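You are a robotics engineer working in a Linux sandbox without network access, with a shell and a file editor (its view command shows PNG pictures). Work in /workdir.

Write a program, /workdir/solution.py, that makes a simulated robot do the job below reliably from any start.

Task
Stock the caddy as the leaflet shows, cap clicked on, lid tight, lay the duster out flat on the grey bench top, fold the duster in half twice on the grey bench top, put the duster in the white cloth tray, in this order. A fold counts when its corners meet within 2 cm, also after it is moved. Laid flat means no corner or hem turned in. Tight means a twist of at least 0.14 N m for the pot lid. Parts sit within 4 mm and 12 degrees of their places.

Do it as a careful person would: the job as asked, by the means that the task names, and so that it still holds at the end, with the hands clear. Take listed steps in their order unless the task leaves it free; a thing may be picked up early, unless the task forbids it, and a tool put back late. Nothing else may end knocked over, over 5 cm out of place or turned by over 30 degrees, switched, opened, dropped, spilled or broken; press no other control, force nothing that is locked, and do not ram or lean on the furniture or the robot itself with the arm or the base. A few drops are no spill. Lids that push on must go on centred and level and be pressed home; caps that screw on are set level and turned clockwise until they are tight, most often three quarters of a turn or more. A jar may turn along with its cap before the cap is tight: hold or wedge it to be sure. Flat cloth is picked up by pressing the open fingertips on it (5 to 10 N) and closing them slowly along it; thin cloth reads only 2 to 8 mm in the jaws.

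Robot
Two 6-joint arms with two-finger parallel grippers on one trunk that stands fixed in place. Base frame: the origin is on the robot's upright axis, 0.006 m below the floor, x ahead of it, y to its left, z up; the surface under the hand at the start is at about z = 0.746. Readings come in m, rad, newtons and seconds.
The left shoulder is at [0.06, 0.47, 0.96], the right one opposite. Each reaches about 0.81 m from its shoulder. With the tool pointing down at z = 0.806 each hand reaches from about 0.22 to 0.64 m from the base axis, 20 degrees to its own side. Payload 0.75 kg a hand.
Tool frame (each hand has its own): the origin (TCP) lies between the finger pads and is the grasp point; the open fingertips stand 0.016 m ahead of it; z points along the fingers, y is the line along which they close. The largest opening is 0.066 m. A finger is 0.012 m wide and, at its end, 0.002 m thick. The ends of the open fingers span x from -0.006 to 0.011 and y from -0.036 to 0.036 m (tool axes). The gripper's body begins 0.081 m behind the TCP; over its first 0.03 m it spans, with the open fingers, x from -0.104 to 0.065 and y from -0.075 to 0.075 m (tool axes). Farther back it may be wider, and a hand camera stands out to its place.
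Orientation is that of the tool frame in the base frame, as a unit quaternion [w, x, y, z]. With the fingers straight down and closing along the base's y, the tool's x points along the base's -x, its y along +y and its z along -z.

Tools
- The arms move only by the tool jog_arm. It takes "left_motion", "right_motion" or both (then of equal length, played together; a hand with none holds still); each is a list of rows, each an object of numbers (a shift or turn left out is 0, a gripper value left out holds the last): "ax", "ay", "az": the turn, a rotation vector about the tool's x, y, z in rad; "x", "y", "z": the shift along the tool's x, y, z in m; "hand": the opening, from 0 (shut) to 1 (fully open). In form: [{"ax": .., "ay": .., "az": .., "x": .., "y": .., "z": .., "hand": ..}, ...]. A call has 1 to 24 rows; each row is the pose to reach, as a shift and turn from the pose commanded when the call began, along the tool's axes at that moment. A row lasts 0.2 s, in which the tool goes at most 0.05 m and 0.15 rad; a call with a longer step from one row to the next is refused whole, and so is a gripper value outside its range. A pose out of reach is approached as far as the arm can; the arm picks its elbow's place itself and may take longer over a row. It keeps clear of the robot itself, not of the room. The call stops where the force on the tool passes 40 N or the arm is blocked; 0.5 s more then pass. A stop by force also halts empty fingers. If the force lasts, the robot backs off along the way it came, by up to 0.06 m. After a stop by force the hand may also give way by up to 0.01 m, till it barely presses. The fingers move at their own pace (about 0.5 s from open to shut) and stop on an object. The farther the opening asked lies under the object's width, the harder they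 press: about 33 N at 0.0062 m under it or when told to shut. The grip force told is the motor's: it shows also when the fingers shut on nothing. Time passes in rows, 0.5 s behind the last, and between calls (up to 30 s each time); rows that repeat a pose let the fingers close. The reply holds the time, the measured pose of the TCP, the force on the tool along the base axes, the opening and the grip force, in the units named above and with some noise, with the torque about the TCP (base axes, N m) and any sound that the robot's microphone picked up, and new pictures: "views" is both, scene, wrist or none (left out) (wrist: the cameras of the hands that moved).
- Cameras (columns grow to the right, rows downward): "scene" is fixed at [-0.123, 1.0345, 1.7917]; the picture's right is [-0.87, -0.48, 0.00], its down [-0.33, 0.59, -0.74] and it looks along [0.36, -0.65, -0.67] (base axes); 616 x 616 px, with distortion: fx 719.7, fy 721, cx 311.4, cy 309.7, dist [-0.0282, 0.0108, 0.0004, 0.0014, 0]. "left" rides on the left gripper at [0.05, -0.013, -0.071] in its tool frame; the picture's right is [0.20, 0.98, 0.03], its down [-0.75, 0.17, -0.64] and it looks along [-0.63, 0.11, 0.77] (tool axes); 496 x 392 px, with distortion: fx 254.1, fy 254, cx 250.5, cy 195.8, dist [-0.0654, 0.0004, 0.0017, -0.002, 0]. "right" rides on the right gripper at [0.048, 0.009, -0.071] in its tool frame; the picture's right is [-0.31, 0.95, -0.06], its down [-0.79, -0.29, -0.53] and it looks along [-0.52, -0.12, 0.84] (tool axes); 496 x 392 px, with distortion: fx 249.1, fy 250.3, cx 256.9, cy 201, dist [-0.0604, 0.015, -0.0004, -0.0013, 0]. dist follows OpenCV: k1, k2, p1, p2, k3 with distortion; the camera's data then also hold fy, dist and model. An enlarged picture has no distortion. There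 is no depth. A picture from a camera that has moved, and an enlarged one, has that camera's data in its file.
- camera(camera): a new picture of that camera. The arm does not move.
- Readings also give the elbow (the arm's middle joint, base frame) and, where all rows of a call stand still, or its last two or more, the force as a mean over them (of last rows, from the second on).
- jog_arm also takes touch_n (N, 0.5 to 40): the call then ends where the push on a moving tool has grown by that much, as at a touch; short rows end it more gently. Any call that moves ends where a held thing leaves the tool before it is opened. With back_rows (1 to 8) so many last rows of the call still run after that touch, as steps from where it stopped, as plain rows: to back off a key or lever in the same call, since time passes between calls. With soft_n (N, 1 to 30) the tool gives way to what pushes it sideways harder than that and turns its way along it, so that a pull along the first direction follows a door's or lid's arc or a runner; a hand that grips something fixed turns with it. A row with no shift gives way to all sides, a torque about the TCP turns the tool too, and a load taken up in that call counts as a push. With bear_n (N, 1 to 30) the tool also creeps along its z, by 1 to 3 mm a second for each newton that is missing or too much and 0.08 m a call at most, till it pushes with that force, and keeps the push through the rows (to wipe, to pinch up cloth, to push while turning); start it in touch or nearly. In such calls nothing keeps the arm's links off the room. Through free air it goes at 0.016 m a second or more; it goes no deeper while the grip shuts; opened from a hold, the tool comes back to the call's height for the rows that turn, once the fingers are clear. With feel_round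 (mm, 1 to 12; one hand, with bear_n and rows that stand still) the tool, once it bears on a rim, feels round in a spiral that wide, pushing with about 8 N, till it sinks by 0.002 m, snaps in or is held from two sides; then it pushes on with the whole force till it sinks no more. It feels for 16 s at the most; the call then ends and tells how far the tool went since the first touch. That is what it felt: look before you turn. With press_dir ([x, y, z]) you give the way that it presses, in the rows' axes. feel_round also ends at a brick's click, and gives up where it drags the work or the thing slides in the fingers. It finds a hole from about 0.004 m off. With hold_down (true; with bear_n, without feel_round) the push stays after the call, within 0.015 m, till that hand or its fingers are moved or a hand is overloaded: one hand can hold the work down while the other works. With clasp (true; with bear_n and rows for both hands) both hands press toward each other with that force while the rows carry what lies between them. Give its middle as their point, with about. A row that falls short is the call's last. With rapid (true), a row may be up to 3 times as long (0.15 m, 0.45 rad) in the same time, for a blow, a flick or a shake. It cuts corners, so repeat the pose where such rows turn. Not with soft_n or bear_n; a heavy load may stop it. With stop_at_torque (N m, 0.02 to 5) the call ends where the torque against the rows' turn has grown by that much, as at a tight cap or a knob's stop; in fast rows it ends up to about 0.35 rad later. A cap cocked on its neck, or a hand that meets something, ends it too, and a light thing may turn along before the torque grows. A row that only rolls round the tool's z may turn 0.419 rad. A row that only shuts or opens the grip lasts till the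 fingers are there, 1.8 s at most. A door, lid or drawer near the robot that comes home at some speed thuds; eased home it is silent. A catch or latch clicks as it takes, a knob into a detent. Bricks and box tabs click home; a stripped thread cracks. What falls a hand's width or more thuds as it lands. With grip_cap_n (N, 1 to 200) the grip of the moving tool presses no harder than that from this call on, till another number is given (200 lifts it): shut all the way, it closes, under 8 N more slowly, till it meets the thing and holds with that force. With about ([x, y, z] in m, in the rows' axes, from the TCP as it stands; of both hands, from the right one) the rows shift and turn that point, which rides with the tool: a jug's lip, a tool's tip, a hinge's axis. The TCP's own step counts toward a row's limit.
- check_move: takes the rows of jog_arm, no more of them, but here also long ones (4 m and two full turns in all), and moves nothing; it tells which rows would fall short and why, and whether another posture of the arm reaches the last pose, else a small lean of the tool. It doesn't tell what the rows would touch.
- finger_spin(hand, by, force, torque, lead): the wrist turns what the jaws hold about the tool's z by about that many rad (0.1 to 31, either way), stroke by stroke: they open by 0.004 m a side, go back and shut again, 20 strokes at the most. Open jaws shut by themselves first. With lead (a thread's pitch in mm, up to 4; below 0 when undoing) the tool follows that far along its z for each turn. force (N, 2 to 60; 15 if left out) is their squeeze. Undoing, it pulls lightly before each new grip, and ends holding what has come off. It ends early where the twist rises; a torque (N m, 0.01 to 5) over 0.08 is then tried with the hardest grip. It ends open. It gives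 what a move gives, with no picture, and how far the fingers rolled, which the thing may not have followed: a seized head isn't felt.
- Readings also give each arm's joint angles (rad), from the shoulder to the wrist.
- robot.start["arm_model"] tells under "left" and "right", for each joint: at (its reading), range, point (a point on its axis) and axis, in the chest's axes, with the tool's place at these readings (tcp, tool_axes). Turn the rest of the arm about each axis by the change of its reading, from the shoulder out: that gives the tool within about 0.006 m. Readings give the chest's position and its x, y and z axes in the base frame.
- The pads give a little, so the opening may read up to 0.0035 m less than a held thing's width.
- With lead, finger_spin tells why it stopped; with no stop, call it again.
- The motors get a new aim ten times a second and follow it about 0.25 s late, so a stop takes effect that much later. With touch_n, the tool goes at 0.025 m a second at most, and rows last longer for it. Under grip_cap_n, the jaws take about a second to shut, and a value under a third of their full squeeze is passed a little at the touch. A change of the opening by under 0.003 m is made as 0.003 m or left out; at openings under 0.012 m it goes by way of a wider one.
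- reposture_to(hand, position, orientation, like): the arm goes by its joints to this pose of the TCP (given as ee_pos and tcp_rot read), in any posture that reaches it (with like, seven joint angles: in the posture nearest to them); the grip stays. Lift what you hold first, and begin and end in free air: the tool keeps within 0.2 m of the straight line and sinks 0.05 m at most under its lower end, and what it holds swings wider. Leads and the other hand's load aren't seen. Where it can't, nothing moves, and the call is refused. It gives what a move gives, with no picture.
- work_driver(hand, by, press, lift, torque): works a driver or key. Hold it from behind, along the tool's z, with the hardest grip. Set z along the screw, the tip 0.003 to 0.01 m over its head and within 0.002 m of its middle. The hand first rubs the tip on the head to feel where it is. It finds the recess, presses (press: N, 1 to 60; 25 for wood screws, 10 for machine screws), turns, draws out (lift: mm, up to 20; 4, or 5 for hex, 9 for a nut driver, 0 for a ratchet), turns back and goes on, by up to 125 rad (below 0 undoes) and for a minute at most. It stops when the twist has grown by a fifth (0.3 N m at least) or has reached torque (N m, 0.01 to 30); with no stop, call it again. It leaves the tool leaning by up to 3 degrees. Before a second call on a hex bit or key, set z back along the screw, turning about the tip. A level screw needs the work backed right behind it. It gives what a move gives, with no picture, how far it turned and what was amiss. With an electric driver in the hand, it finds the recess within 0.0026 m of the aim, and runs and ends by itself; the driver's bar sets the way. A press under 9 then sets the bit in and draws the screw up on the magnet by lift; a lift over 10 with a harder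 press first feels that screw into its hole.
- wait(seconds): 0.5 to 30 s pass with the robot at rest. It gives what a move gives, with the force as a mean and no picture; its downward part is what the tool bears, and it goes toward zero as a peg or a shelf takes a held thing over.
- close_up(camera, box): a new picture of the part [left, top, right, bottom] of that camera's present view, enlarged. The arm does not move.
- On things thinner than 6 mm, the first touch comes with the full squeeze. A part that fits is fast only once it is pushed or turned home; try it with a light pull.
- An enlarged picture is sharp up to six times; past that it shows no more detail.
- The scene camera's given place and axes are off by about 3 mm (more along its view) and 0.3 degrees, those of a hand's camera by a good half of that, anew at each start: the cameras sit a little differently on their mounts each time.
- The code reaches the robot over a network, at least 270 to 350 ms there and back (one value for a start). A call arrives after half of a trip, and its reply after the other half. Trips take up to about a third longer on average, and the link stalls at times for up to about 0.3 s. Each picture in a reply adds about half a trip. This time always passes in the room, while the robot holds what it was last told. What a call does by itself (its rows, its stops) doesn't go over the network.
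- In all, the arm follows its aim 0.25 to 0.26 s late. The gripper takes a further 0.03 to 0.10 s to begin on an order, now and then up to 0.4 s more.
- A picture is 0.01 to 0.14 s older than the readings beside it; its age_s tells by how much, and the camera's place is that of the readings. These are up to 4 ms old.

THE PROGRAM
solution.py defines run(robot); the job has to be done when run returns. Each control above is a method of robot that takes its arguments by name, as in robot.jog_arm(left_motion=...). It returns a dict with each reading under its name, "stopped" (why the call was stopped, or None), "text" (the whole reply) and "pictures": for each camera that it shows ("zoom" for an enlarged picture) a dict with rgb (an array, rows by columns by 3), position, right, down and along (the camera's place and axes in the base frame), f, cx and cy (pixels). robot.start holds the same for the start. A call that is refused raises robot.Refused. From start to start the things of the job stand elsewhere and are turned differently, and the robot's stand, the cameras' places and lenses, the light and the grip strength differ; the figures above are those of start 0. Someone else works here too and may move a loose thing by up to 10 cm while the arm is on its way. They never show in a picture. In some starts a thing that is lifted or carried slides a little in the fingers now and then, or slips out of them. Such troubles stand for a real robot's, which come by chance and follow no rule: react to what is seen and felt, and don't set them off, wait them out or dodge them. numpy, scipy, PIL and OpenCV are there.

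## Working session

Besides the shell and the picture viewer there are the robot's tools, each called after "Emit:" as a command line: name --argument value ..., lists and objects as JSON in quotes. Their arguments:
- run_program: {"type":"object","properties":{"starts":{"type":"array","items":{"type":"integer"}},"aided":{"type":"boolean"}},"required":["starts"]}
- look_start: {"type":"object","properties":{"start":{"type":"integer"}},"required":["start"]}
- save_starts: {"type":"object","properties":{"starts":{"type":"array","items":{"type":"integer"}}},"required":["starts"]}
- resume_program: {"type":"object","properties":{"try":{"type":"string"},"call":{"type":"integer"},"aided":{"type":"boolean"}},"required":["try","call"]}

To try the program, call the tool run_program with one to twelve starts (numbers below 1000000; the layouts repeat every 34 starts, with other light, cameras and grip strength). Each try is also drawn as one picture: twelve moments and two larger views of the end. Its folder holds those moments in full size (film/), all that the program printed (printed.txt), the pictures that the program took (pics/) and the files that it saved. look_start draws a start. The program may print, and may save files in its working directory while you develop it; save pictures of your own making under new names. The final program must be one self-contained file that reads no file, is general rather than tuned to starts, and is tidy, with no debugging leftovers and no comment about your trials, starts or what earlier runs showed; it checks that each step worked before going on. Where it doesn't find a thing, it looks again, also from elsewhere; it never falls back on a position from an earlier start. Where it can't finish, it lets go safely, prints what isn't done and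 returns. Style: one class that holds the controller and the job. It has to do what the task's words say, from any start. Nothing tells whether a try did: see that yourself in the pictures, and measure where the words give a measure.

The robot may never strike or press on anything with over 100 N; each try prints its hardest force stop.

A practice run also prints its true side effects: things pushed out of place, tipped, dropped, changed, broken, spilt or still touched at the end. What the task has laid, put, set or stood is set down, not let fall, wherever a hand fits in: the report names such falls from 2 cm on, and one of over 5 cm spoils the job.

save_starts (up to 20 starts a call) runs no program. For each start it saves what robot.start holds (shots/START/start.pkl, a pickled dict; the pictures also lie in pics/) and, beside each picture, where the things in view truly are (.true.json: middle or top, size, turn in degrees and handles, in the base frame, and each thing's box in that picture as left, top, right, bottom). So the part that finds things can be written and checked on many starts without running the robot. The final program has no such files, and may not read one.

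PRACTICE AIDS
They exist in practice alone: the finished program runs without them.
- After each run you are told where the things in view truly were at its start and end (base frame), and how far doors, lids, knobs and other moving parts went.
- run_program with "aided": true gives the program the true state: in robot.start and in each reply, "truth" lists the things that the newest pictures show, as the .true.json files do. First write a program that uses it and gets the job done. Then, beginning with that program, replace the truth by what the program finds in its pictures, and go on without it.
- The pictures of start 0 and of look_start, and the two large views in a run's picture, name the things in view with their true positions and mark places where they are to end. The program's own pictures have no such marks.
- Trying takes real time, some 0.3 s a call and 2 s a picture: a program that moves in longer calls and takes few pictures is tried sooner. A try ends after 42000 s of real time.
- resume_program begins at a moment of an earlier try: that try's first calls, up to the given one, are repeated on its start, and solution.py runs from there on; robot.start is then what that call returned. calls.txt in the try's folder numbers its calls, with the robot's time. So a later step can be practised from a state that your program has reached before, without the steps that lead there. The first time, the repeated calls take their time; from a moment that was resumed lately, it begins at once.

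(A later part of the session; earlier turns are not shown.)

```bash
cd /workdir && sed -n 1,420p src/70_cloth.py
```

```text
    # ------------------------------------------------------------ room for the duster

    def towed(self, name, shift):
        """Where the caddy comes to stand when it is towed by the can or the pot's lid; it swings in behind them."""
        hitch, caddy = self.seat(name)[:3, 3], self.place["caddy"]
        swerve = wrap(bearing(shift) - bearing(hitch - caddy[:3, 3])) * (1 - np.exp(-length(shift) / 0.14))
        return shifted(hinge(about_z(swerve), hitch) @ caddy, shift)

    def towing(self, name, shift):
        """How to tow the caddy by the can or the pot's lid: (tool pose, opening) or None."""
        hand, here, skip = self.stocker, self.place["caddy"], (name, SEATS[name][0])
        holds = [self.best_hold(hand, (name, grip_of(TOW_AT[name], lean)), skip) for lean in LEANS]
        self.move_caddy(self.towed(name, shift))
        options = [(ease + later - 0.5 * np.arccos(-tool[2, 2]), tool, width) for ease, tool, width in filter(None, holds)
                   for later in [self.ease(hand, shifted(tool, shift), width, skip)] if later is not None
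                   and joint_room(self.posture(hand, shifted(tool, shift + TOW_LAG * unit(shift)))) > -0.06
                   and np.abs(self.posture(hand, tool) - self.posture(hand, shifted(tool, shift))).max() < 1.3]
        self.move_caddy(here)
        return max(options, key=lambda option: option[0])[1:] if options else None

    def tow_caddy(self, name, shift, tool, width):
        hand, before = self.stocker, self.seat(name)[:3, 3]
        if self.caddy_home is None:
            self.caddy_home = self.place["caddy"]
        self.travel(hand, self.posture(hand, shifted(tool, 0.085 * UP)), width)
        self.track_caddy(self.look(hand, self.caddy_corners()))
        tool = shifted(tool, self.seat(name)[:3, 3] - before)
        self.approach(hand, tool, (0.01, 0.0))
        self.close_on(hand, name, self.seat(name))
        self.held[hand] = None
        self.lost["caddy"] = self.place["caddy"][:3, 3]
        self.slide(hand, shifted(tool, shift + TOW_LAG * unit(shift)), 0.01, touching=True)
        self.note('towed', name, shift, (self.tool(hand) - shifted(tool, shift))[:3, 3] * 1000, self.force(hand))  #D
        self.move_caddy(self.towed(name, shift))
        self.slide(hand, self.tool(hand), touching=True)
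        self.set_jaws(hand, width)
        self.slide(hand, self.within_reach(hand, self.tool(hand)[:3, :3], self.tips(hand)[:3, 3] + 0.09 * UP, True))
        self.refind_caddy()
        del self.lost["caddy"]
        self.note('   now', self.place["caddy"][:3, 3], [(n, self.true(n)['centre'][2], self.true(n)['tilt'], self.true(n)['yaw']) for n in ('can', 'oil', 'cap', 'lid', 'pot', 'caddy') if self.true(n)])  #D

    def tows(self):
        """The tows that keep the caddy on the bench and clear of the other things: (part to hold, shift)."""
        others = set(self.place) - {"caddy", "duster", *self.seated}
        hitches = ["can"] * ("can" in self.seated) + ["lid"] * bool(self.lid_turn)

        def gaps(caddy):
            edge = even_ring(self.caddy_corners(caddy)[:4], 0.02)
            return np.array([self.bench_margin(edge).min(), *(distance_to(thing, self.place[thing], edge).min() for thing in others)])

        least = np.clip(gaps(self.place["caddy"]) - 0.005, 0.008, 0.03)
        for name, way in itertools.product(hitches, np.arange(-5, 6) * 0.15):
            for far in np.arange(0.04, 0.33, 0.03):
                shift = far * np.sign(HOLES[SEATS[name][0]][0]) * heading(bearing(self.place["caddy"][:, 0]) + way)
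                if (gaps(self.towed(name, shift)) < least).any():
                    break
                yield name, shift

    def tow_toward(self, astray):
        """Tow the caddy to where it is least astray, if that is much better than where it stands."""
        tows = sorted((tow for tow in self.tows() if astray(self.towed(*tow)) < astray(self.place["caddy"]) - 0.02),
                      key=lambda tow: astray(self.towed(*tow)))
        tow = next(((*tow, *towing) for tow in tows[:20] for towing in [self.towing(*tow)] if towing), None)
        if tow:
            self.tow_caddy(*tow)

    def draw_near(self, name):
        """Tow the caddy so that a part's seat comes into easier reach."""
        spot = carry(inverse(self.place["caddy"]), self.seat(name)[:3, 3])
        self.tow_toward(lambda caddy: abs(length(flat(carry(caddy, spot) - SHOULDER[self.stocker])) - 0.6))

    def choose_site(self, tows):
        """Choose where the duster is to lie flat; gives the tow that makes room for it there, or None."""
        sites = np.array([pose(about_z(yaw), spot) for yaw in np.arange(-3, 4) * 0.1
                          for spot in level_grid(np.array([0.44, -0.02, self.level]), 0.15, 0.015).reshape(-1, 3)
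                          if abs(spot[0] - 0.44) < 0.07])

        def placed(points):
            return np.vstack(points) @ sites[:, :3, :3].transpose(0, 2, 1) + sites[:, None, :3, 3] + 0.003 * UP

        def crowding(name, frame, points, enough):
            gaps = distance_to(name, frame, points.reshape(-1, 3)).reshape(len(sites), -1).min(1)
            return np.maximum(enough - gaps, 0) ** 2 + 4 * np.maximum(0.025 - gaps, 0) ** 2

        rims = placed([even_ring(box_corners(size)[:4], 0.0447) + 0.02 * (size[0] > size[1]) * EX
                       for size in (DUSTER_SIZE, DUSTER_SIZE[[1, 0, 2]], 0.4 * DUSTER_SIZE)])
        laid = placed([even_ring(box_corners(DUSTER_SIZE + 0.016 * EX)[:4], 0.024) - 0.014 * EX])
        fingers, wrists = (placed([(x, SENSE[hand] * y, 0) for x in (-0.09, -0.035, 0.02, 0.075) for hand in HANDS]) for y in (0.215, 0.25))
        reach = length(flat(placed([(0.11, -0.145 * SENSE[hand], 0) for hand in HANDS]) - list(SHOULDER.values()))).max(1)
        crowded = (sum(weight * crowding(name, self.place[name], points, enough)
                       for weight, points, enough in ((0.6, rims, 0.06), (0.6, fingers, 0.06), (5, laid, 0.025))
                       for name in ("tray", "rest", "leaflet") if name in self.place)
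                   + 2 * np.maximum(0.035 - self.bench_margin(rims).min(1), 0) ** 2 + 0.5 * np.maximum(reach - 0.58, 0) ** 2
                   + 3 * np.maximum(0.265 - rims[..., 0].min(1), 0) ** 2)
        options = []
        for name, shift in [("can", np.zeros(3)), *tows]:
            caddy = self.towed(name, shift)
            total = crowded + 0.6 * crowding("caddy", caddy, rims, 0.11) + 0.6 * crowding("caddy", caddy, wrists, 0.1)
            cost = 0.0004 * shift.any() + 0.002 * length(shift) + 0.001 * length(caddy[:3, 0] - self.place["caddy"][:3, 0])
            options.append((total.min() + cost, name, shift, sites[total.argmin()]))
        for cost, name, shift, self.site in sorted(options, key=lambda option: option[0]):
            self.note('site', cost * 1e3, shift, self.site[:3, 3], bearing(self.site[:, 0]))  #D
            if not shift.any():
                return None
            towing = self.towing(name, shift)
            if towing:
                return name, shift, *towing

    def clear_site(self):
        """Choose where the duster is to be spread, and draw the caddy aside while it is in the way."""
        self.park(self.caddy_corners())
        self.find_tray()
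        for left in range(3, -1, -1):
            tow = self.choose_site(self.tows() if left else ())
            if not tow:
                return
            self.tow_caddy(*tow)

    def return_caddy(self):
        """Draw the caddy back to where it stood before it was towed."""
        for _ in range(0 if self.caddy_home is None else 3):
            self.tow_toward(lambda caddy: length(self.caddy_corners(caddy) - self.caddy_corners(self.caddy_home)).mean())

    # ------------------------------------------------------------ handling cloth

    def cloth_chart(self, views, grid):
        """For places on the bench: 1 where the duster shows, -1 where a view shows bare ground, else 0."""
        cloth, bare = 0.0, 0.0
        for view in views:
            share, (_, saturation, value) = tint(view, "cloth").copy(), cv2.split(view["hsv"])
            for name in {"rest", "oil", "rod", "brush"} & set(self.place):
                hull = cv2.convexHull(project(view, self.extent(name, margin=0.004)).clip(-9999, 9999).astype(np.int32))
                cv2.fillConvexPoly(share, hull * (np.abs(hull).max() < 9999), 0)
            pixels, printed = project(view, grid), self.on_leaflet(view, grid.reshape(-1, 3)).reshape(grid.shape[:-1])
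            cloth = np.maximum(cloth, sample(share, pixels) * ~printed)
            bare = np.maximum(bare, sample(cv2.erode(ramp(value, 0.64, 0.76) * ramp(saturation, 0.28, 0.18), np.ones((3, 3))), pixels))
        return cloth * (self.bench_margin(grid) > -0.04) * (1 - bare) - bare

    def see_duster(self):
        """The duster's rim on the bench, as both hands' cameras see it from above; each sees what the other's fingers hide."""
        for half in (0.3, 0.45, 0.45, 0.3):
            centre, goals = flat(self.place["duster"][:3, 3]) + self.level * UP, {}
            apart = 0.125 if self.hangs and not self.pulls else 0.08
            for hand, aside in zip(HANDS, centre + [(-0.135, apart, 0.0), (0.015, -apart, 0.0)]):
                q = self.outlook(hand, aside, 0.4, SENSE[hand] * np.pi / 2 - bearing(aside - SHOULDER[hand]))
                goals[hand] = self.resting_posture(hand) if q is None else q
            self.go(goals, dict.fromkeys(HANDS, OPENING))
            views, grid = [self.look(hand) for hand in HANDS], level_grid(centre, half, 0.0015)
            rim = rim_of(np.maximum(self.cloth_chart(views, grid + 0.002 * UP), 0), grid)
            if rim is not None:
                self.place["duster"] = pose(self.place["duster"][:3, :3], (rim.min(0) + rim.max(0)) / 2)
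                if length(self.place["duster"][:3, 3] - centre) < 0.08:
                    self.cloth_note(views, rim)  #D
                    return rim
        raise RuntimeError("the duster was not found")

    def tips(self, hand):
        """The pose of the fingertips."""
        return self.tool(hand) @ pose(np.eye(3), TIPS)

    def next_posture(self, hand, tips, last):
        """The posture a step from the last that has the fingertips at a pose, turned from it as little as the joints allow."""
        def misfit(q):
            return six_of(inverse(tips) @ self.tool(hand, q) @ pose(np.eye(3), TIPS)) * np.repeat([1.0, 100.0], 3)

        q, last = self.posture(hand, tips @ pose(np.eye(3), -TIPS)), np.clip(last, *SWEEP_RANGE)
        low, high = np.clip([last - 0.3, last + 0.3], *SWEEP_RANGE)
        return q if ((low < q) & (q < high)).all() else least_squares(misfit, last, bounds=(low, high), ftol=1e-4).x

    def joint_rows(self, rows):
        """The joint paths that take the fingertips through rows of stances."""
        paths = {hand: [] for hand in rows[0]}
        for stances, (hand, path) in itertools.product(rows, paths.items()):
            path.append(self.next_posture(hand, stances[hand], [self.q[hand], *path][-1]))
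        return paths

    def sweep_rows(self, stops, step):
        """The stances, row by row, that take the fingertips of one or both hands in step through some poses."""
        stops = [{hand: self.tips(hand) for hand in stops[0]}, *stops]
        moves = np.array([[six_of(inverse(a[hand]) @ b[hand]) for hand in a] for a, b in zip(stops, stops[1:])])
        rows = np.r_[0, np.cumsum(np.maximum(length(moves[..., :3]) / 0.12, length(moves[..., 3:]) / step).max(1) + 1e-6)]
        parts = np.interp(self.eased(rows[-1]) * rows[-1], rows, range(len(rows)))
        return [{hand: between(stops[i][hand], stops[i + 1][hand], part - i) for hand in stops[0]}
                for part in parts for i in [min(int(part), len(moves) - 1)]]

    def sweep(self, stops, step=0.02, widths=None, touching=True):
        self.follow(self.joint_rows(self.sweep_rows(stops, step)), widths, touching)

    def stances(self, hand, spot, ways, moves=()):
        """Poses of fingertips that stand level round a spot, close along one of some ways and can make some moves.

        Gives (merit, the pose and those that it moves to), the best first.
        """
        options = []
        for way, flip, lean in itertools.product(np.atleast_2d(ways), (-1, 1), np.arange(-6, 7) * 0.14):
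            path = [move @ pose(pointing_down(bearing(way) + flip * np.pi / 2, lean), spot) for move in (np.eye(4), *moves)]
            tools = [tips @ pose(np.eye(3), -TIPS) for tips in path]
            eases = list(itertools.takewhile(lambda ease: ease is not None, (self.ease(hand, tool, 0.05, ()) for tool in tools)))
            if len(eases) == len(tools) and np.abs(np.diff([self.posture(hand, tool) for tool in tools], axis=0)).max(initial=0) < 2.6:
                options.append((np.mean(eases) - 0.6 * abs(lean) - 0.3 * SENSE[hand] * path[0][1, 0], path))
        return sorted(options, key=lambda option: -option[0])

    def postures(self, stances):
        return {hand: self.posture(hand, tips @ pose(np.eye(3), -TIPS)) for hand, tips in stances.items()}

    def pair_up(self, options):
        """The best stances of both hands that keep them apart: (merit, poses) or None."""
        for pair in sorted(itertools.product(*options.values()), key=lambda pair: -pair[0][0] - pair[1][0])[:400]:
            stops = [dict(zip(options, stop)) for stop in zip(pair[0][1], pair[1][1])]
            if all(self.hand_gap(self.postures(stop)) > 0.025 for stop in stops):
                return pair[0][0] + pair[1][0], stops[0]
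        return None

    def press(self, rows, widths, force):
        """Take the fingertips through rows of stances and openings while they bear on the bench."""
        aims = {hand: self.lead(hand, path) + [self.strain(hand, q, force * ramp(i, -1, 1)) for i, q in enumerate(path)]
                for hand, path in self.joint_rows(rows).items()}
        self.play(aims, dict.fromkeys(aims, widths))

    def stroke(self, stances, widths, force, outward=None):
        """Move the fingertips along the cloth: both alike, or the outward one while the other stays."""
        self.press([self.raised(stances, 0.0, outward, width / 2) for width in widths], widths, force)

    def holds_cloth(self, hand):
        return 0.00125 < self.width(hand) < 0.02

    def check_hold(self, hands):
        if not all(map(self.holds_cloth, hands)):
            raise RuntimeError("the duster slipped out of the fingers")

    @staticmethod
    def raised(stances, height, moves=None, part=1.0):
        return {hand: shifted(tips, height * UP + part * (moves or {}).get(hand, 0.0)) for hand, tips in stances.items()}

    def standby(self, hand):
        """A posture that leaves the site to the other arm."""
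        return self.resting_posture(hand, away_from=carry(self.site, box_corners((0.3, 0.36, 0.3))))

    def hover_over(self, stances, width, beside=False):
        """Go to some poses of the fingertips; a hand that goes alone sends the other away, unless it is to work beside it."""
        goals = {hand: self.posture(hand, self.within_reach(hand, tips[:3, :3], tips[:3, 3])) for hand, tips in stances.items()}
        goals.update({hand: self.standby(hand) for hand in HANDS if hand not in stances and not beside})
        self.go(goals, dict.fromkeys(stances, width))

    def take_aim(self, stances, rim):
        """Come over some stances and correct them by how each hand's own camera sees the duster's rim."""
        self.hover_over(self.raised(stances, 0.03, {hand: tips[:3, 2] for hand, tips in stances.items()}, -0.1), OPENING)
        edges, aimed = [(rim[::2] + 0.002 * UP, unit(np.roll(rim, -3, 0) - np.roll(rim, 3, 0))[::2], "cloth")], {}
        for hand, tips in stances.items():
            view = self.look(hand)
            frame = fit_pose([view], lambda eye: edges, np.eye(4), [0, 0, 0, 0.004, 0.004, 0], (0.016, 0.012, 0.008))[0]
            grid = level_grid(tips[:3, 3], 0.012, 0.003)
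            self.note('aim', hand, frame[:2, 3] * 1000, sample(tint(view, "cloth"), project(view, grid)).mean()); self.draw(view, lambda eye: edges, frame, 'aim')  #D
            if sample(tint(view, "cloth"), project(view, grid)).mean() < 0.3:
                raise RuntimeError("the duster is not where it was")
            aimed[hand] = frame @ tips
        return aimed

    def touch_down(self, stances, width, height=0.016):
        self.sweep([self.raised(stances, height)], 0.025, dict.fromkeys(stances, width), False)
        self.sweep([self.raised(stances, 0.002)], 0.008)

    def gather(self, stances, width, force, outward=None):
        """Shut the fingertips along the cloth: from both sides, or from outward to a finger that stays."""
        widths = np.r_[width, np.linspace(width, 0, 8)]
        self.stroke(stances, widths, force, outward)
        if max(map(self.width, stances)) > 0.012:
            self.press([stances] * 2, 0.0, force)
        self.press([self.raised(stances, 0.004)] * 2, 0.0, 0.0)
        for hand in stances: self.note('pinch', hand, width, force, self.width(hand), self.force(hand), (self.tips(hand) - stances[hand])[:3, 3] * 1000, stances[hand][:2, 3] * 1000, 'lean', np.arccos(-stances[hand][2, 2]))  #D

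    def pinch(self, stances, width, force, outward):
        """Take hold of flat cloth; a hand that gets too little tries again, harder and with its inner finger farther in.

        Gives the stances in which the hands end, and the widest opening that it took.
        """
        empty = stances
        for more, firm in ((0.0, 0.00205), (1.5, 0.00195), (3.0, 0.0)):
            self.touch_down(self.raised(empty, 0.0, outward, width / 2), width)
            self.gather(empty, width, force + more, outward)
            stances = {**stances, **empty}
            empty = {hand: tips for hand, tips in empty.items() if not firm < self.width(hand) < 0.02}
            if not (empty and firm):
                break
            self.stroke(empty, np.linspace(0, width, 5), 2.0, outward)
            wider = min(0.011, OPENING - width)
            empty = self.raised(empty, 0.0, {hand: way + unit(way) for hand, way in outward.items()}, -0.55 * wider)
            width += wider
        self.check_hold(stances)
        return stances, width

    def rub(self, stances, frame, goal, width, force):
        """Draw and turn the fingertips, and the cloth under them, along the bench as a frame goes to a goal."""
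        step = six_of(inverse(frame) @ goal)
        parts = np.r_[0, 0, self.eased(max(length(step[3:]) / 0.014, length(step[:3]) / 0.09))]
        self.touch_down(stances, width)
        self.press([{hand: between(frame, goal, part) @ inverse(frame) @ tips for hand, tips in stances.items()}
                    for part in parts], width, force)
        self.sweep([self.raised({hand: self.tips(hand) for hand in stances}, 0.07)], touching=False)

    # ------------------------------------------------------------ spreading

    def site_corner(self, hand, side, inset=0.0):
        """A corner of the site: side is -1 for the near edge and 1 for the far one."""
        return carry(self.site, (DUSTER_SIZE / 2 - inset) * [side, -SENSE[hand], 0])

    def loose_side(self):
        """The side of the site where the duster has been stretched least."""
        return -self.hem[2] if self.hem else -1

    def draw_corner(self, rim, jobs, pinned=False):
        """Of some jobs, each a point of the rim and a goal, do the longest: slide that corner of the duster there.

        If it is to be pinned, the other hand holds its far end down meanwhile.
        """
        options = []
        for share, (index, goal), hand in itertools.product((1.0, 0.6, 0.3), jobs, HANDS):
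            if share < 1 and any(length(option[3]) > 0.04 for option in options):
                break
            inward = unit(rim[index - 15] + rim[(index + 15) % len(rim)] - 2 * rim[index])
            spot = rim[index] + 0.014 * inward
            move = share * (goal - spot)
            options += [(merit + 10 * length(move) + (length(move) > 0.04) - 0.5 * abs(path[0][:3, 1] @ inward), hand, path[0], move)
                        for merit, path in self.stances(hand, spot, ANY_WAY, [pose(np.eye(3), part * move) for part in (0.5, 1.0)])]
        if not options:
            raise RuntimeError("the duster is out of reach")
        _, hand, tips, move = max(options, key=lambda option: option[0] - pinned * 0.4 * np.sign(SENSE[option[1]] * option[3][1]))
        self.note('PULL', hand, tips[:2, 3], move[:2], pinned)  #D
        self.pulls += 1
        self.take_aim({hand: tips}, rim)
        self.place["duster"] = shifted(self.place["duster"], move / 2)
        end = rim[(rim @ move).argmin()]
        pair = pinned and SENSE[hand] * move[1] < 0 and self.pair_up({hand: [(0.0, [tips])], OTHER[hand]: self.stances(
            OTHER[hand], end + 0.02 * unit(rim.mean(0) - end), ANY_WAY)})
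        if pair:
            pin = {OTHER[hand]: pair[1][OTHER[hand]]}
            self.hover_over(self.raised(pair[1], 0.07), 0.012)
            self.touch_down(pair[1], 0.012)
            self.press([pin] * 3, 0.012, 7.0)
        self.rub({hand: tips}, tips, shifted(tips, move), 0.012, 3.0)
        if pair:
            self.sweep([self.raised(pin, 0.07)], touching=False)

    def pull_out(self, rim):
        """Draw an end of a heap's loose side toward its corner of the site, and farther if the heap has not opened."""
        inset = 0.035 - 0.02 * np.clip(self.pulls - 1, 0, 2) * EY
        side = self.loose_side() * (-1) ** (self.pulls // 4)
        self.draw_corner(rim, [((rim @ self.site[:3, :3] @ [side, -0.6 * SENSE[hand], 0]).argmax(), self.site_corner(hand, side, inset))
                               for hand in HANDS], self.pulls > 2 and ring_area(rim) < 0.6 * DUSTER_AREA)

    @staticmethod
    def corner_hold(hand, tips, outward, way, hanging, twist=0.0):
        """The orientation of a hand that has pinched a corner along its diagonal, as the duster lies (0) or hangs (1).

        The hem leads along a way.  A twist above zero tightens the hem, one below zero the duster's side.
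        """
        aside = -SENSE[hand] * np.sign(way[0]) * np.cross(UP, way)
        diagonal = unit((1 - twist) * way + (1 + twist) * aside)
        return (turn((hanging * np.pi / 2 + max(twist, 0.0)) * np.cross(way, UP))
                @ turn(hanging * np.pi / 2 * np.cross(UP, diagonal)) @ swing(outward, diagonal) @ tips[:3, :3])

    def hems(self, rim, widths):
        """Pairs of corners that may end a hem of one of some widths, the likeliest first.

        A heap is best taken by its near side, and a duster that has been spread by its best hem, if it can be
        the one that hung lowest.  The more pulls have been in vain, the less is asked of a pair, and chance
        keeps a vain choice from lasting.
        """
        options, spread = [], 1.0 if self.hangs else ramp(ring_area(rim) / DUSTER_AREA, 0.62, 0.8)
        vain = max(self.pulls - (1 if self.hangs else 3), 0) * (len(widths) > 1)
        for first, second in itertools.permutations(rim_corners(rim), 2):
            apart, inward = length(second[0] - first[0]), unit(np.cross(UP, second[0] - first[0]))
            ahead = inward @ self.site[:3, 0]
            beyond = -((rim - first[0]) @ inward).min()
            bent = length(np.linspace(first[0], second[0], 20)[:, None] - rim).min(1).mean()
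            as_hem = (first[3] + second[3] + 1.5 * np.exp(-((apart + 0.005 - widths) / 0.022) ** 2).max() - 60 * bent
                      - 0.8 * self.repeats * (ahead * self.loose_side() > 0.7)
                      - 0.25 * ahead * self.loose_side() + 0.3 * (1 if apart > 0.31 else min(ahead, 0))
                      + self.random.normal(0, min(0.08 * self.hangs, 0.6) * (len(widths) > 1)))
            score = spread * as_hem + (1 - spread) * (2 * ahead + 1.5 * ramp(apart, 0.22, 0.27) - 1) - 25 * beyond
            if (widths.min() - 0.045 - 0.03 * min(vain, 3) < apart < 0.37 + 0.05 * vain and beyond < 0.06 + 0.02 * vain
                    and score > 0.9 - 0.2 * self.pulls - vain):
                options.append((score, first, second))
                self.note('hem', score, first[0][:2], first[3], second[0][:2], second[3])  #D
        return [option[1:] for option in sorted(options, key=lambda option: -option[0])]

    def hem_grips(self, rim, first, second):
        """How to take a hem by its corners: stances, the ways to the tips and the side of the site for it; or None."""
        inward, options, outward = unit(np.cross(UP, second[0] - first[0])), {}, {}
        side, apart = 1 if inward @ self.site[:3, 0] < -0.5 else -1, length(first[0] - second[0])
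        for hand, (tip, *edges, square) in zip(HANDS[::-side], [(first[0], first[2], first[1], first[3]), second]):
            for hem, flank in [(unit(first[0] + second[0] - 2 * tip), inward), edges][int(square >= 0.4):]:
                outward[hand] = -unit(hem + flank)
                spots = tip + 0.002 * (hem - flank) - np.outer(np.arange(0.0255, 0.052, 0.0028), outward[hand])
                depths = np.minimum(ring_depth(rim, spots), ring_depth(rim, spots - 0.02 * outward[hand])).clip(max=0.012)
                if depths.max() > 0.008:
                    break
            spot = spots[depths.argmax()] - 0.0325 * outward[hand]
            goal = carry(self.hem_line(side, DUSTER_SIZE[int(apart < 0.31)]), [-0.015 * side, -SENSE[hand] * (apart / 2 - 0.03), 0])
            options[hand] = self.stances(hand, spot, outward[hand], [pose(np.eye(3), 0.03 * outward[hand])] + [
                shifted(hinge(self.corner_hold(hand, np.eye(4), outward[hand], side * self.site[:3, 0], hanging), spot),
                        goal - spot + hanging * 0.2 * (UP - side * self.site[:3, 0])) for hanging in (1, 0)])
        pair = self.pair_up(options)
        self.note('grips', side, first[0][:2], second[0][:2], [len(s) for s in options.values()], bool(pair))  #D
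        return pair and (pair[1], outward, side)

    def reach_hem(self, rim, widths):
        """How to take the best hem in reach; or None, after a pull that brings one into reach or into sight."""
        hems = self.hems(rim, widths)[:3]
        for corners in hems:
            grips = self.hem_grips(rim, *corners)
            if grips:
                return grips
        for near, far in (sorted((corner[0] for corner in corners), key=lambda tip: tip[0]) for corners in hems):
            if far[0] - near[0] > 0.15 and self.pulls < 2:
                return self.draw_corner(rim, [(length(rim - near).argmin(), near + 0.075 * unit((rim.mean(0) - near) * EY))])
        return self.pull_out(rim)

    def span(self):
```

```bash
cd /workdir && sed -n 420,760p src/70_cloth.py
```

```text
    def span(self):
        return length(self.tips("left")[:3, 3] - self.tips("right")[:3, 3])

    def hem_poses(self, line, span, back, height, hanging, twist=0.0):
        """The poses of fingertips that hold a hem so far back from a frame's y axis, where it is to lie, and so high."""
        poses, (stances, outward, side) = {}, self.hem
        for hand in HANDS:
            spot = carry(line, [-side * (HEM_INSET + back), -SENSE[hand] * span / 2, height])
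            for part in np.linspace(hanging, 0, 8):
                poses[hand] = pose(self.corner_hold(hand, stances[hand], outward[hand], side * line[:3, 0], part, twist), spot)
                q = self.posture(hand, self.within_reach(hand, poses[hand][:3, :3], spot))
                if (self.clearance(hand, q, 0.0, ("duster", "bench")) > 0.012
                        and carry(self.tool(hand, q), hand_points(0.0))[:, 2].min() > self.level + min(0.015, height - 0.01)):
                    break
            if part < hanging: self.note('   less hanging', hand, back, height, hanging, part)  #D
        return poses

    def hem_line(self, side, depth=DUSTER_SIZE[0]):
        """Where on a side of the site the held hem is to lie when so much cloth hangs from it."""
        spare = (depth - DUSTER_SIZE[0]) / 2
        return self.site @ pose(np.eye(3), [side * (DUSTER_SIZE[0] + spare - 0.024) / 2 - 0.012 + (side > 0) * 1.2 * spare,
                                            np.clip(-self.site[1, 3], -abs(spare), abs(spare)), 0])

    def hang(self, stances, side):
        """Lift the duster by the corners that the hands have pinched, and stretch the hem; gives the span of the hands."""
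        self.snap('pinched', self.place["duster"][:3, 3], (0.3, 0.36, 0.02))  #D
        span, widest = np.clip(self.span() - 0.015, 0.18, 0.27), max(self.span() - 0.01, 0.31)
        reached, line = 0.0, self.hem_line(side)
        self.place["duster"] = self.site
        lifted, aloft = self.raised(stances, 0.08), self.hem_poses(line, span, 0.16, 0.36, 1, -0.15)
        midway = {hand: pose(between(lifted[hand], aloft[hand], 0.6)[:3, :3], (lifted[hand] + aloft[hand])[:3, 3] / 2) for hand in HANDS}
        apart = (midway["right"] - midway["left"])[:3, 3]
        midway = self.raised(midway, 0.06, {hand: SENSE[hand] * unit(apart) for hand in HANDS}, (span - length(apart)) / 2)
        try:
            self.sweep([lifted, midway, aloft], 0.025)
        except RuntimeError:
            if self.tips("left")[2, 3] < midway["left"][2, 3]:
                self.sweep([lifted, self.raised(stances, 0.01)])
            raise
        while span < widest and self.span() > max(reached + 0.0108, span - 0.0075):
            self.check_hold(HANDS)
            span, reached = min(span + 0.015, widest), self.span()
            self.sweep([self.hem_poses(line, span, 0.16, 0.36, 1, -0.15)])
            self.note('   span', span, self.span(), self.force('left'), self.force('right'))  #D
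        self.snap('hanging', self.site[:3, 3], (0.2, 0.4, 0.38))  #D
        self.check_hold(HANDS)
        return self.span()

    def fling(self, line, span, depth, swing_path):
        """Swing the hanging duster, so that its lower hem lands on the far side of the site from a line, its edge leading."""
        rows = [self.hem_poses(line, span, depth - 0.024 + lead, depth + rise, 1, -0.15) for lead, rise in swing_path]
        self.sweep(rows[:1], 0.02)
        self.follow(self.joint_rows(rows[1:]), touching=True, rapid=True)
        self.snap('flung', self.site[:3, 3], (0.36, 0.4, 0.1))  #D

    def lay_hem(self, line, span, width):
        """Bring the held hem down to a line, its corners trailing outward, and stroke them out by so much."""
        self.sweep([*(self.hem_poses(line, span, *stop) for stop in LAYING),
                    self.hem_poses(line, span - 0.02, 0.005, 0.01, 0, 0.15), self.hem_poses(line, span, 0.0, 0.004, 0)], 0.012)
        self.snap('down', line[:3, 3], (0.3, span + 0.1, 0.02))  #D
        ends, side = self.hem_poses(line, span, 0.0, 0.0, 0), self.hem[2]
        ways = {hand: unit(side * line[:3, 0] - SENSE[hand] * line[:3, 1]) for hand in HANDS}
        self.stroke(ends, np.r_[0, np.linspace(0, width, 7), width], 3.0, ways)
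        self.sweep([self.raised(ends, 0.07, ways, width / 2)], touching=False)

    def shed_duster(self):
        """Part the hands, and lay down what they still hold of the duster, drawing it toward the site's near corners."""
        if self.hand_gap({}) < 0.02:
            way = unit(flat(np.subtract(*(carry(self.tool(hand), -0.1 * UP) for hand in HANDS))))
            self.sweep([{hand: shifted(self.tips(hand), 0.01 * UP - 0.025 * SENSE[hand] * way) for hand in HANDS}])
        holds = {hand: self.tips(hand) for hand in HANDS if self.holds_cloth(hand)}
        if any(tips[2, 3] > self.level + 0.07 for tips in holds.values()):
            stops = [{hand: pose(swing(tips[:3, 2], -UP) @ tips[:3, :3], self.site_corner(hand, side, 0.085) + way)
                      for hand, tips in holds.items()} for side, way in ((1, 0.25 * UP), (-1, 0.015 * UP - 0.04 * EX))]
            for hand in set(HANDS) - set(holds):
                self.go({hand: self.standby(hand)}, {})
            self.sweep(stops, 0.025)

    def spread(self, rim, widths):
        """Hang the duster by a hem and draw it over the site; a heap with no hem is pulled wider."""
        grips = self.reach_hem(rim, widths) if self.hangs or self.pulls > 1 else self.pull_out(rim)
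        if not grips:
            return
        stances, outward, side = grips
        self.pulls += 1
        stances = self.take_aim(stances, rim)
        same_hem = self.hem and self.hem[2] * sum(outward.values()) @ self.site[:3, 0] > 1
        self.repeats = self.repeats + 1 if same_hem else 0
        self.hem, self.folds, self.hangs, self.pulls = grips, 0, self.hangs + 1, 0
        stances, gathered = self.pinch(stances, 0.04, 4.5, {hand: 1.5 * way for hand, way in outward.items()})
        span = self.hang(stances, side)
        depth = DUSTER_SIZE[int(span < 0.26)]
        line = self.hem_line(side, depth)
        self.note('LAY', depth, self.hangs % 2 == 0)  #D
        self.fling(line, span, depth, SWING if self.hangs % 2 else WHIP)
        self.lay_hem(line, span, min(gathered + 0.006, OPENING))

    # ------------------------------------------------------------ folding

    def lies_square(self, rim, folds):
        """Whether a rim is that of the duster with so many folds, with no corner or side dented by more than its ripples."""
        box, (least, most, dent) = rim_box(rim), FOLDED[folds]
        sides, ripples = length(np.roll(box, -1, 0) - box).reshape(2, 2), 0.0 if folds else 0.004 * ramp(self.hangs, 5, 12)
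        return (((least < sides + ripples) & (sides < most)).all()
                and length(even_ring(box)[:, None] - rim).min(1).max() < dent + ripples / 2)

    @staticmethod
    def frame_of(rim, way):
        """The middle of an oblong rim, with x along the sides that are nearest to a way."""
        box = rim_box(rim)
        sides = np.roll(box, -1, 0) - box
        along = max(unit(sides - np.roll(sides, 2, 0)), key=lambda side: side @ way)
        return pose(about_z(bearing(along)), box.mean(0))

    def corners_of(self, rim, side):
        """The corners at the near (-1) or far (1) end of an oblong rim, as frames whose x leads away from the robot."""
        axes, box = self.frame_of(rim, EX)[:3, :3], rim_box(rim)
        return {hand: pose(axes, box[(box @ axes @ [side, -SENSE[hand], 0]).argmax()]) for hand in HANDS}

    def track(self, corners):
        """Where the duster's far corners have got to."""
        area = np.vstack([carry(corner, box_corners((0.24, 0.14, 0))) for corner in corners.values()])
        views, found = [self.look("scene", area), *map(self.look, HANDS)], {}
        for hand, corner in corners.items():
            def pattern(x, y):
                out, far = np.maximum(x, -SENSE[hand] * y), np.maximum(np.abs(x), np.abs(y))
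                return -np.clip(out / 0.001, -1, 1) * (np.abs(out) < 0.009) * (far < 0.045)

            grid = level_grid(carry(corner, 0.002 * UP), 0.09, 0.001)
            score, frame = match_pattern(self.cloth_chart(views, grid), grid, pattern, 0.05, bearing(corner[:, 0]) + np.arange(-3, 4) * 0.07,
                                         length(grid - corner[:3, 3]) < 0.04)[0]
            found[hand] = shifted(corner, flat((frame - corner)[:3, 3]) * (score > 0.7))
            self.note('cloth track', hand, score, frame[:2, 3] * 1000, (frame - corner)[:2, 3] * 1000, self.own())  #D
        return found

    def side_hold(self, hand, corner, stop, steeper):
        """The pose of fingertips at a stop beside a corner, if the hand points down by so much more."""
        (along, inward, height, width, slant, slope, angle), sense = stop, SENSE[hand]
        way = heading(sense * (np.pi / 2 - slant))
        rotation = (about_y(angle) @ turn(0.85 * np.cos(angle) * np.cross(UP, way))
                    @ np.column_stack([sense * np.cross(UP, way), sense * UP, way]))
        rotation = turn((slope + steeper + np.arcsin(rotation[2, 2])) * unit(np.cross(UP, rotation[:, 2]))) @ rotation
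        spot = [along, sense * (inward + 0.01 * steeper * ramp(angle, 0, 0.8)), height]
        tips = corner @ pose(rotation, spot) @ pose(np.eye(3), np.sign(np.cos(angle)) * sense * width / 2 * EY)
        overturned = wrap(self.postures({hand: tips})[hand][5] - 2.89)
        return tips @ pose(about_z(-sense * overturned * (0 < overturned < 1.2)), 0)

    def side_room(self, hand, corner, stop):
        """How much room a hand has at a stop beside a corner, and how much steeper it has to be for that."""
        options = []
        for steeper in np.arange(6) * 0.1:
            q = self.postures({hand: self.side_hold(hand, corner, stop, steeper)})[hand]
            options.append((min(self.clearance(hand, q, round(stop[3], 3), ("duster", "bench")), joint_room(q) + 0.12), steeper))
            if options[-1][0] > 0.009:
                break
        return max(options)

    def side_path(self, corners, stops):
        """The stances of hands that go through some stops beside their corners and keep clear of the other things."""
        paths = [[self.side_hold(hand, corner, stop, steeper) for stop, steeper in
                  zip(stops, ndimage.maximum_filter1d([self.side_room(hand, corner, stop)[1] for stop in stops], 3))]
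                 for hand, corner in corners.items()]
        return [dict(zip(corners, poses)) for poses in zip(*paths)]

    def side_stroke(self, corners, stops):
        """Open or shut the hands as they go through some stops."""
        stops = np.vstack([stops, stops[-1]])
        self.press(self.side_path(corners, stops), stops[:, 3], 0.0)

    def arc(self):
        """The stops of hands that turn the duster's near end over for its next fold."""
        half, (slant, drawn, _) = DUSTER_SIZE[self.folds] / 2, FOLDS[self.folds]
        return np.array([(max(half - (half - END_INSET) * np.cos(angle) - drawn, END_INSET), ENTRY[-1, 1],
                          0.003 + 0.002 * (1 + self.folds) * angle + (half - END_INSET) * (0.81 * sine + 0.2 * sine ** 4),
                          0.0, slant, 0.83 + (slant - 0.5) * sine ** 2, min(angle, 0.97 * np.pi))
                         for angle in np.linspace(0, np.pi, 13) for sine in [np.sin(angle)]])

    def can_fold(self, corners, most=0.5):
        """Whether both hands have room to fold the duster by some near corners, being steeper by so much at most."""
        return all(room > 0.004 and steeper <= most for stop in [*self.arc()[-1] + LEAVING[3:], *ENTRY, *self.arc()]
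                   for hand, corner in corners.items() for room, steeper in [self.side_room(hand, corner, stop)])

    def folding_place(self, start):
        """The place nearest to a start where the once folded duster lies end on and leaves both hands room."""
        size, options = np.array([DUSTER_SIZE[1], DUSTER_SIZE[0] / 2, 0]), []
        for x, y, yaw in itertools.product(np.arange(0.405, 0.52, 0.015), np.arange(-7, 8) * 0.025, np.arange(-3, 4) * 0.15):
            frame = pose(about_z(yaw), [x, y, self.level])
            rim = carry(frame, even_ring(box_corners(size)[:4], 0.034))
            room = min(self.bench_margin(rim).min() + 0.012,
                       *(distance_to(name, place, rim).min() for name, place in self.place.items() if name != "duster"))
            reach = max(length(flat(carry(frame, size * [0.5, -0.5 * SENSE[hand], 0]) - SHOULDER[hand])) for hand in HANDS)
            if room > 0.006:
                options.append((5 * min(room, 0.03) - 3 * reach - length(frame[:3, 3] - start) - 0.1 * abs(yaw), frame))
        options.sort(key=lambda option: -option[0])
        for (doubt, most), (_, frame) in itertools.product(((0.02, 0.15), (0.01, 0.35), (0.0, 0.5)), options[:150]):
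            if self.can_fold({hand: frame @ pose(np.eye(3), (size / 2 + doubt * EY) * [-1, -SENSE[hand], 0]) for hand in HANDS}, most):
                self.note('folding place', most, frame[:2, 3], bearing(frame[:, 0]))  #D
                return frame
        raise RuntimeError("there is no room for the second fold")

    def swivel(self, rim, frame, goal):
        """Slide and turn the folded duster with both hands, so that a frame on it comes as far toward a goal as they allow."""
        for part, apart in itertools.product((1.0, 0.6, 0.3), (0.11, 0.09)):
            end = pose(between(frame, goal, part)[:3, :3], goal[:3, 3])
            moves, way = [between(frame, end, half) @ inverse(frame) for half in (0.5, 1.0)], np.sign(frame[1, 0] + goal[1, 0]) * EX
            pair = self.pair_up({hand: self.stances(hand, carry(frame, -apart * SENSE[hand] * way), ANY_WAY, moves) for hand in HANDS})
            if pair:
                self.note('SWIVEL', part, apart)  #D
                self.take_aim(pair[1], rim)
                self.place["duster"] = end
                return self.rub(pair[1], frame, end, 0.03, 3.0)
        raise RuntimeError("the duster is out of reach")

    def raise_rucks(self, stances, corners, slack):
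        """Push up a ruck in each side of the duster; the fingertips stay on it."""
        outward = {hand: -corners[hand][:3, 0] for hand in stances}
        self.touch_down(self.raised(stances, 0.0, outward, OPENING / 2), OPENING)
        self.stroke(stances, OPENING - slack * np.r_[0, 0, np.linspace(0, 1, 5), 1], 4.5, outward)

    def find_ruck(self, hand, corner):
        """Where the duster's side stands highest off the bench: how far from a corner, how far inward and how high."""
        along, heights = np.arange(0.04, 0.17, 0.0005), np.arange(-0.015, 0.035, 0.0005)
        view, grid = self.look(hand), carry(corner, along[:, None, None] * EX + np.outer(heights, UP))
        lit = sample(tint(view, "cloth") * view["hsv"][..., 1:].prod(2), project(view, grid))
        cloth = lit > 0.2 * lit.max()
        if cloth.any(1).mean() < 0.5:
            raise RuntimeError("the duster is not where it was")
        along, edge = along[cloth.any(1)], heights[cloth.argmax(1)][cloth.any(1)]
        foot = np.max([slope * along + np.percentile(edge - slope * along, 5) for slope in np.linspace(-0.2, 0.2, 21)], 0)
        room = ndimage.gaussian_filter1d(ndimage.minimum_filter1d(edge - foot, 13), 4)
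        best, eye = (room * (np.abs(along - 0.1) < 0.04)).argmax(), carry(inverse(corner), view["eye"])
        im = (sample(view['image'], project(view, grid)) * 150).clip(0, 255).astype(np.uint8)[cloth.any(1)]; im[range(len(along)), ((foot + room + .015) / .0005).astype(int).clip(0, 99)] = (0, 0, 255); im[best, ::4] = (255, 0, 0); cv2.imwrite(f'fit_{self.n:03d}_ruck.jpg', cv2.resize(im.transpose(1, 0, 2)[::-1, :, ::-1], None, fx=2, fy=2))  #D
        self.note('   ruck', hand, along[best], foot[best], room[best], self.own())  #D
        return along[best], foot[best] * abs(eye[1]) / (eye[2] - foot[best]), room[best]

    def finger_covered(self, hand):
        """Whether cloth lies on the tip of a hand's lower finger."""
        spots = [(0.002, -SENSE[hand] * self.width(hand) / 2, -back) for back in np.arange(0.0, 0.009, 0.001)]
        view = self.look(hand)
        self.note('   covered', hand, sample(tint(view, "cloth"), project(view, carry(self.tips(hand), spots)))); self.draw(view, lambda eye: [(np.array(spots),)], self.tips(hand), 'tip')  #D
        return sample(tint(view, "cloth"), project(view, carry(self.tips(hand), spots))).mean() > 0.5

    def enter_ruck(self, hand, stance, corner):
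        """Take a hand off the ruck that it has raised and put a finger under it; a ruck that is too low is raised more."""
        for again in range(4):
            if again:
                self.hover_over(self.raised({hand: stance}, 0.06), OPENING, True)
                self.raise_rucks({hand: stance}, {hand: corner}, 0.018 + 0.004 * again)
            self.sweep([self.raised({hand: self.tips(hand)}, 0.05)], 0.015, touching=False)
            outlook = self.side_path({hand: corner}, ENTRY[:2])
            self.hover_over(outlook[0], ENTRY[0, 3], True)
            self.sweep(outlook[1:], 0.012, touching=False)
            along, inward, height = self.find_ruck(hand, corner)
            if height > 0.004:
                entry = self.side_path({hand: corner}, ENTRY[2:-1] + [along - ENTRY[2, 0], inward] @ np.eye(2, 7))
                for stop in entry[:3]:
                    self.sweep([stop], 0.012, touching=False)
                    self.note('   near', (self.tips(hand) - stop[hand])[:3, 3] * 1000, self.force(hand))  #D
                self.sweep(entry[3:], 0.006)
                if self.finger_covered(hand):
                    return True
                self.sweep(entry[-2::-1], 0.012)
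        return False

    def take_side(self, hand, corner):
        """Slide the finger that is under the duster's side to a corner, and shut the hand if it gets there.

        Gives the corner as it has come to lie and how far it stands out beyond the fingers.
        """
        for left in (1, 0):
            self.sweep(self.side_path({hand: corner}, ENTRY[-1:]), 0.008)
            end = self.overhang(hand, corner)
            self.note('   slid', hand, end, self.own())  #D
            if end < END_INSET + 0.008 or not left:
                break
            corner = corner @ pose(np.eye(3), max(END_INSET - end, -0.025) * EX)
        if end < END_INSET + 0.016:
            self.side_stroke({hand: corner}, np.linspace(ENTRY[-1], self.arc()[0], 8))
        return corner, end

    def holds_layers(self, hand):
        """Whether a hand holds every layer of the duster: after the first fold, more than it held for that one."""
        if not self.holds_cloth(hand):
            return False
        width = np.mean([self.width(hand)] + [self.call("wait", seconds=0.5)[hand + "_grip_width"] for _ in range(3)])
        self.note('   layers', hand, width)  #D
        if not self.folds:
            self.ply = min(self.ply, max(width, 0.0016))
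        return not self.folds or width > self.ply + 0.0003 - 0.0001 * self.pulls

    def take_sides(self, rim):
        """Take the duster's near corners from the sides, one hand after the other, so that one always holds it in place.

        Gives how each hand's own camera sees the duster shifted, the corners and how far they stand out; or None.
        """
        corners, near, ends = self.corners_of(rim, -1), {}, {}
        middle = between(*corners.values(), 0.5)

        def keeps_to_its_half(hand, tips):
            return (SENSE[hand] * carry(inverse(middle) @ tips, hand_points(OPENING) - TIPS)[:, 1]).max() < -0.008

        pair = self.pair_up({hand: [option for option in self.stances(hand, carry(corner, [0.13, 0.014 * SENSE[hand], 0]), corner[:3, 0])
                                    if keeps_to_its_half(hand, option[1][0])] for hand, corner in corners.items()})
        if not pair:
            raise RuntimeError("the duster's sides are out of reach")
        stances = self.take_aim(pair[1], rim)
        aims = {hand: tips @ inverse(pair[1][hand]) for hand, tips in stances.items()}
        self.raise_rucks(stances, corners, 0.022 - 0.004 * self.folds)
        for hand in HANDS:
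            if self.enter_ruck(hand, stances[hand], aims[hand] @ corners[hand]):
                near[hand], ends[hand] = self.take_side(hand, aims[hand] @ corners[hand])
            if not self.holds_layers(hand):
                self.pulls += 1
                for other, corner in near.items():
                    self.leave_sides({other: corner}, self.arc()[0] + self.width(other) * np.eye(7)[3])
                self.note('NO GRIP', hand)  #D
                return self.sweep([self.raised({other: self.tips(other) for other in HANDS}, 0.05)], touching=False)
        return aims, near, ends

    def leave_sides(self, corners, stop):
        """Open the hands at a stop and draw them out to the sides."""
        self.side_stroke(corners, stop + LEAVING[:3])
        self.sweep(self.side_path(corners, stop + LEAVING[3:]), 0.012, touching=False)

    def overhang(self, hand, corner):
        """How far the duster's end stands out beyond the finger that is under it near a corner."""
        finger = flat(carry(self.tips(hand), -SENSE[hand] * self.width(hand) / 2 * EY)) + (self.level + 0.005) * UP
        beyond = np.arange(0.08, 0.0, -0.001)
        grid = carry(pose(corner[:3, :3], finger), np.outer(np.arange(0, 0.022, 0.002), SENSE[hand] * EY) - beyond[:, None, None] * EX)
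        covered = np.median(self.cloth_chart([self.look(hand)], grid), 1) > 0.3
        return beyond[covered.argmax()] if covered.any() else 0.0

    def fold(self, rim):
        """Take the duster's near end from both sides and turn it over onto the far end."""
        arc, grips = self.arc(), self.take_sides(rim)
        if not grips:
            return
        aims, near, ends = grips
        for hand in HANDS: self.note('GRIP', hand, self.width(hand), ends[hand], self.in_tool(hand))  #D
        for done, lifted in ((0, 2), (2, 6)):
            self.sweep(self.side_path(near, arc[done + 1:lifted + 1]), 0.014)
```

```bash
cd /workdir && export PYTHONPATH=$PYTHONPATH:. && python tmp/show.py 5 300 $(ls runs/132_start137/pics/*_zoom.png)
```

```text
(no output)
```

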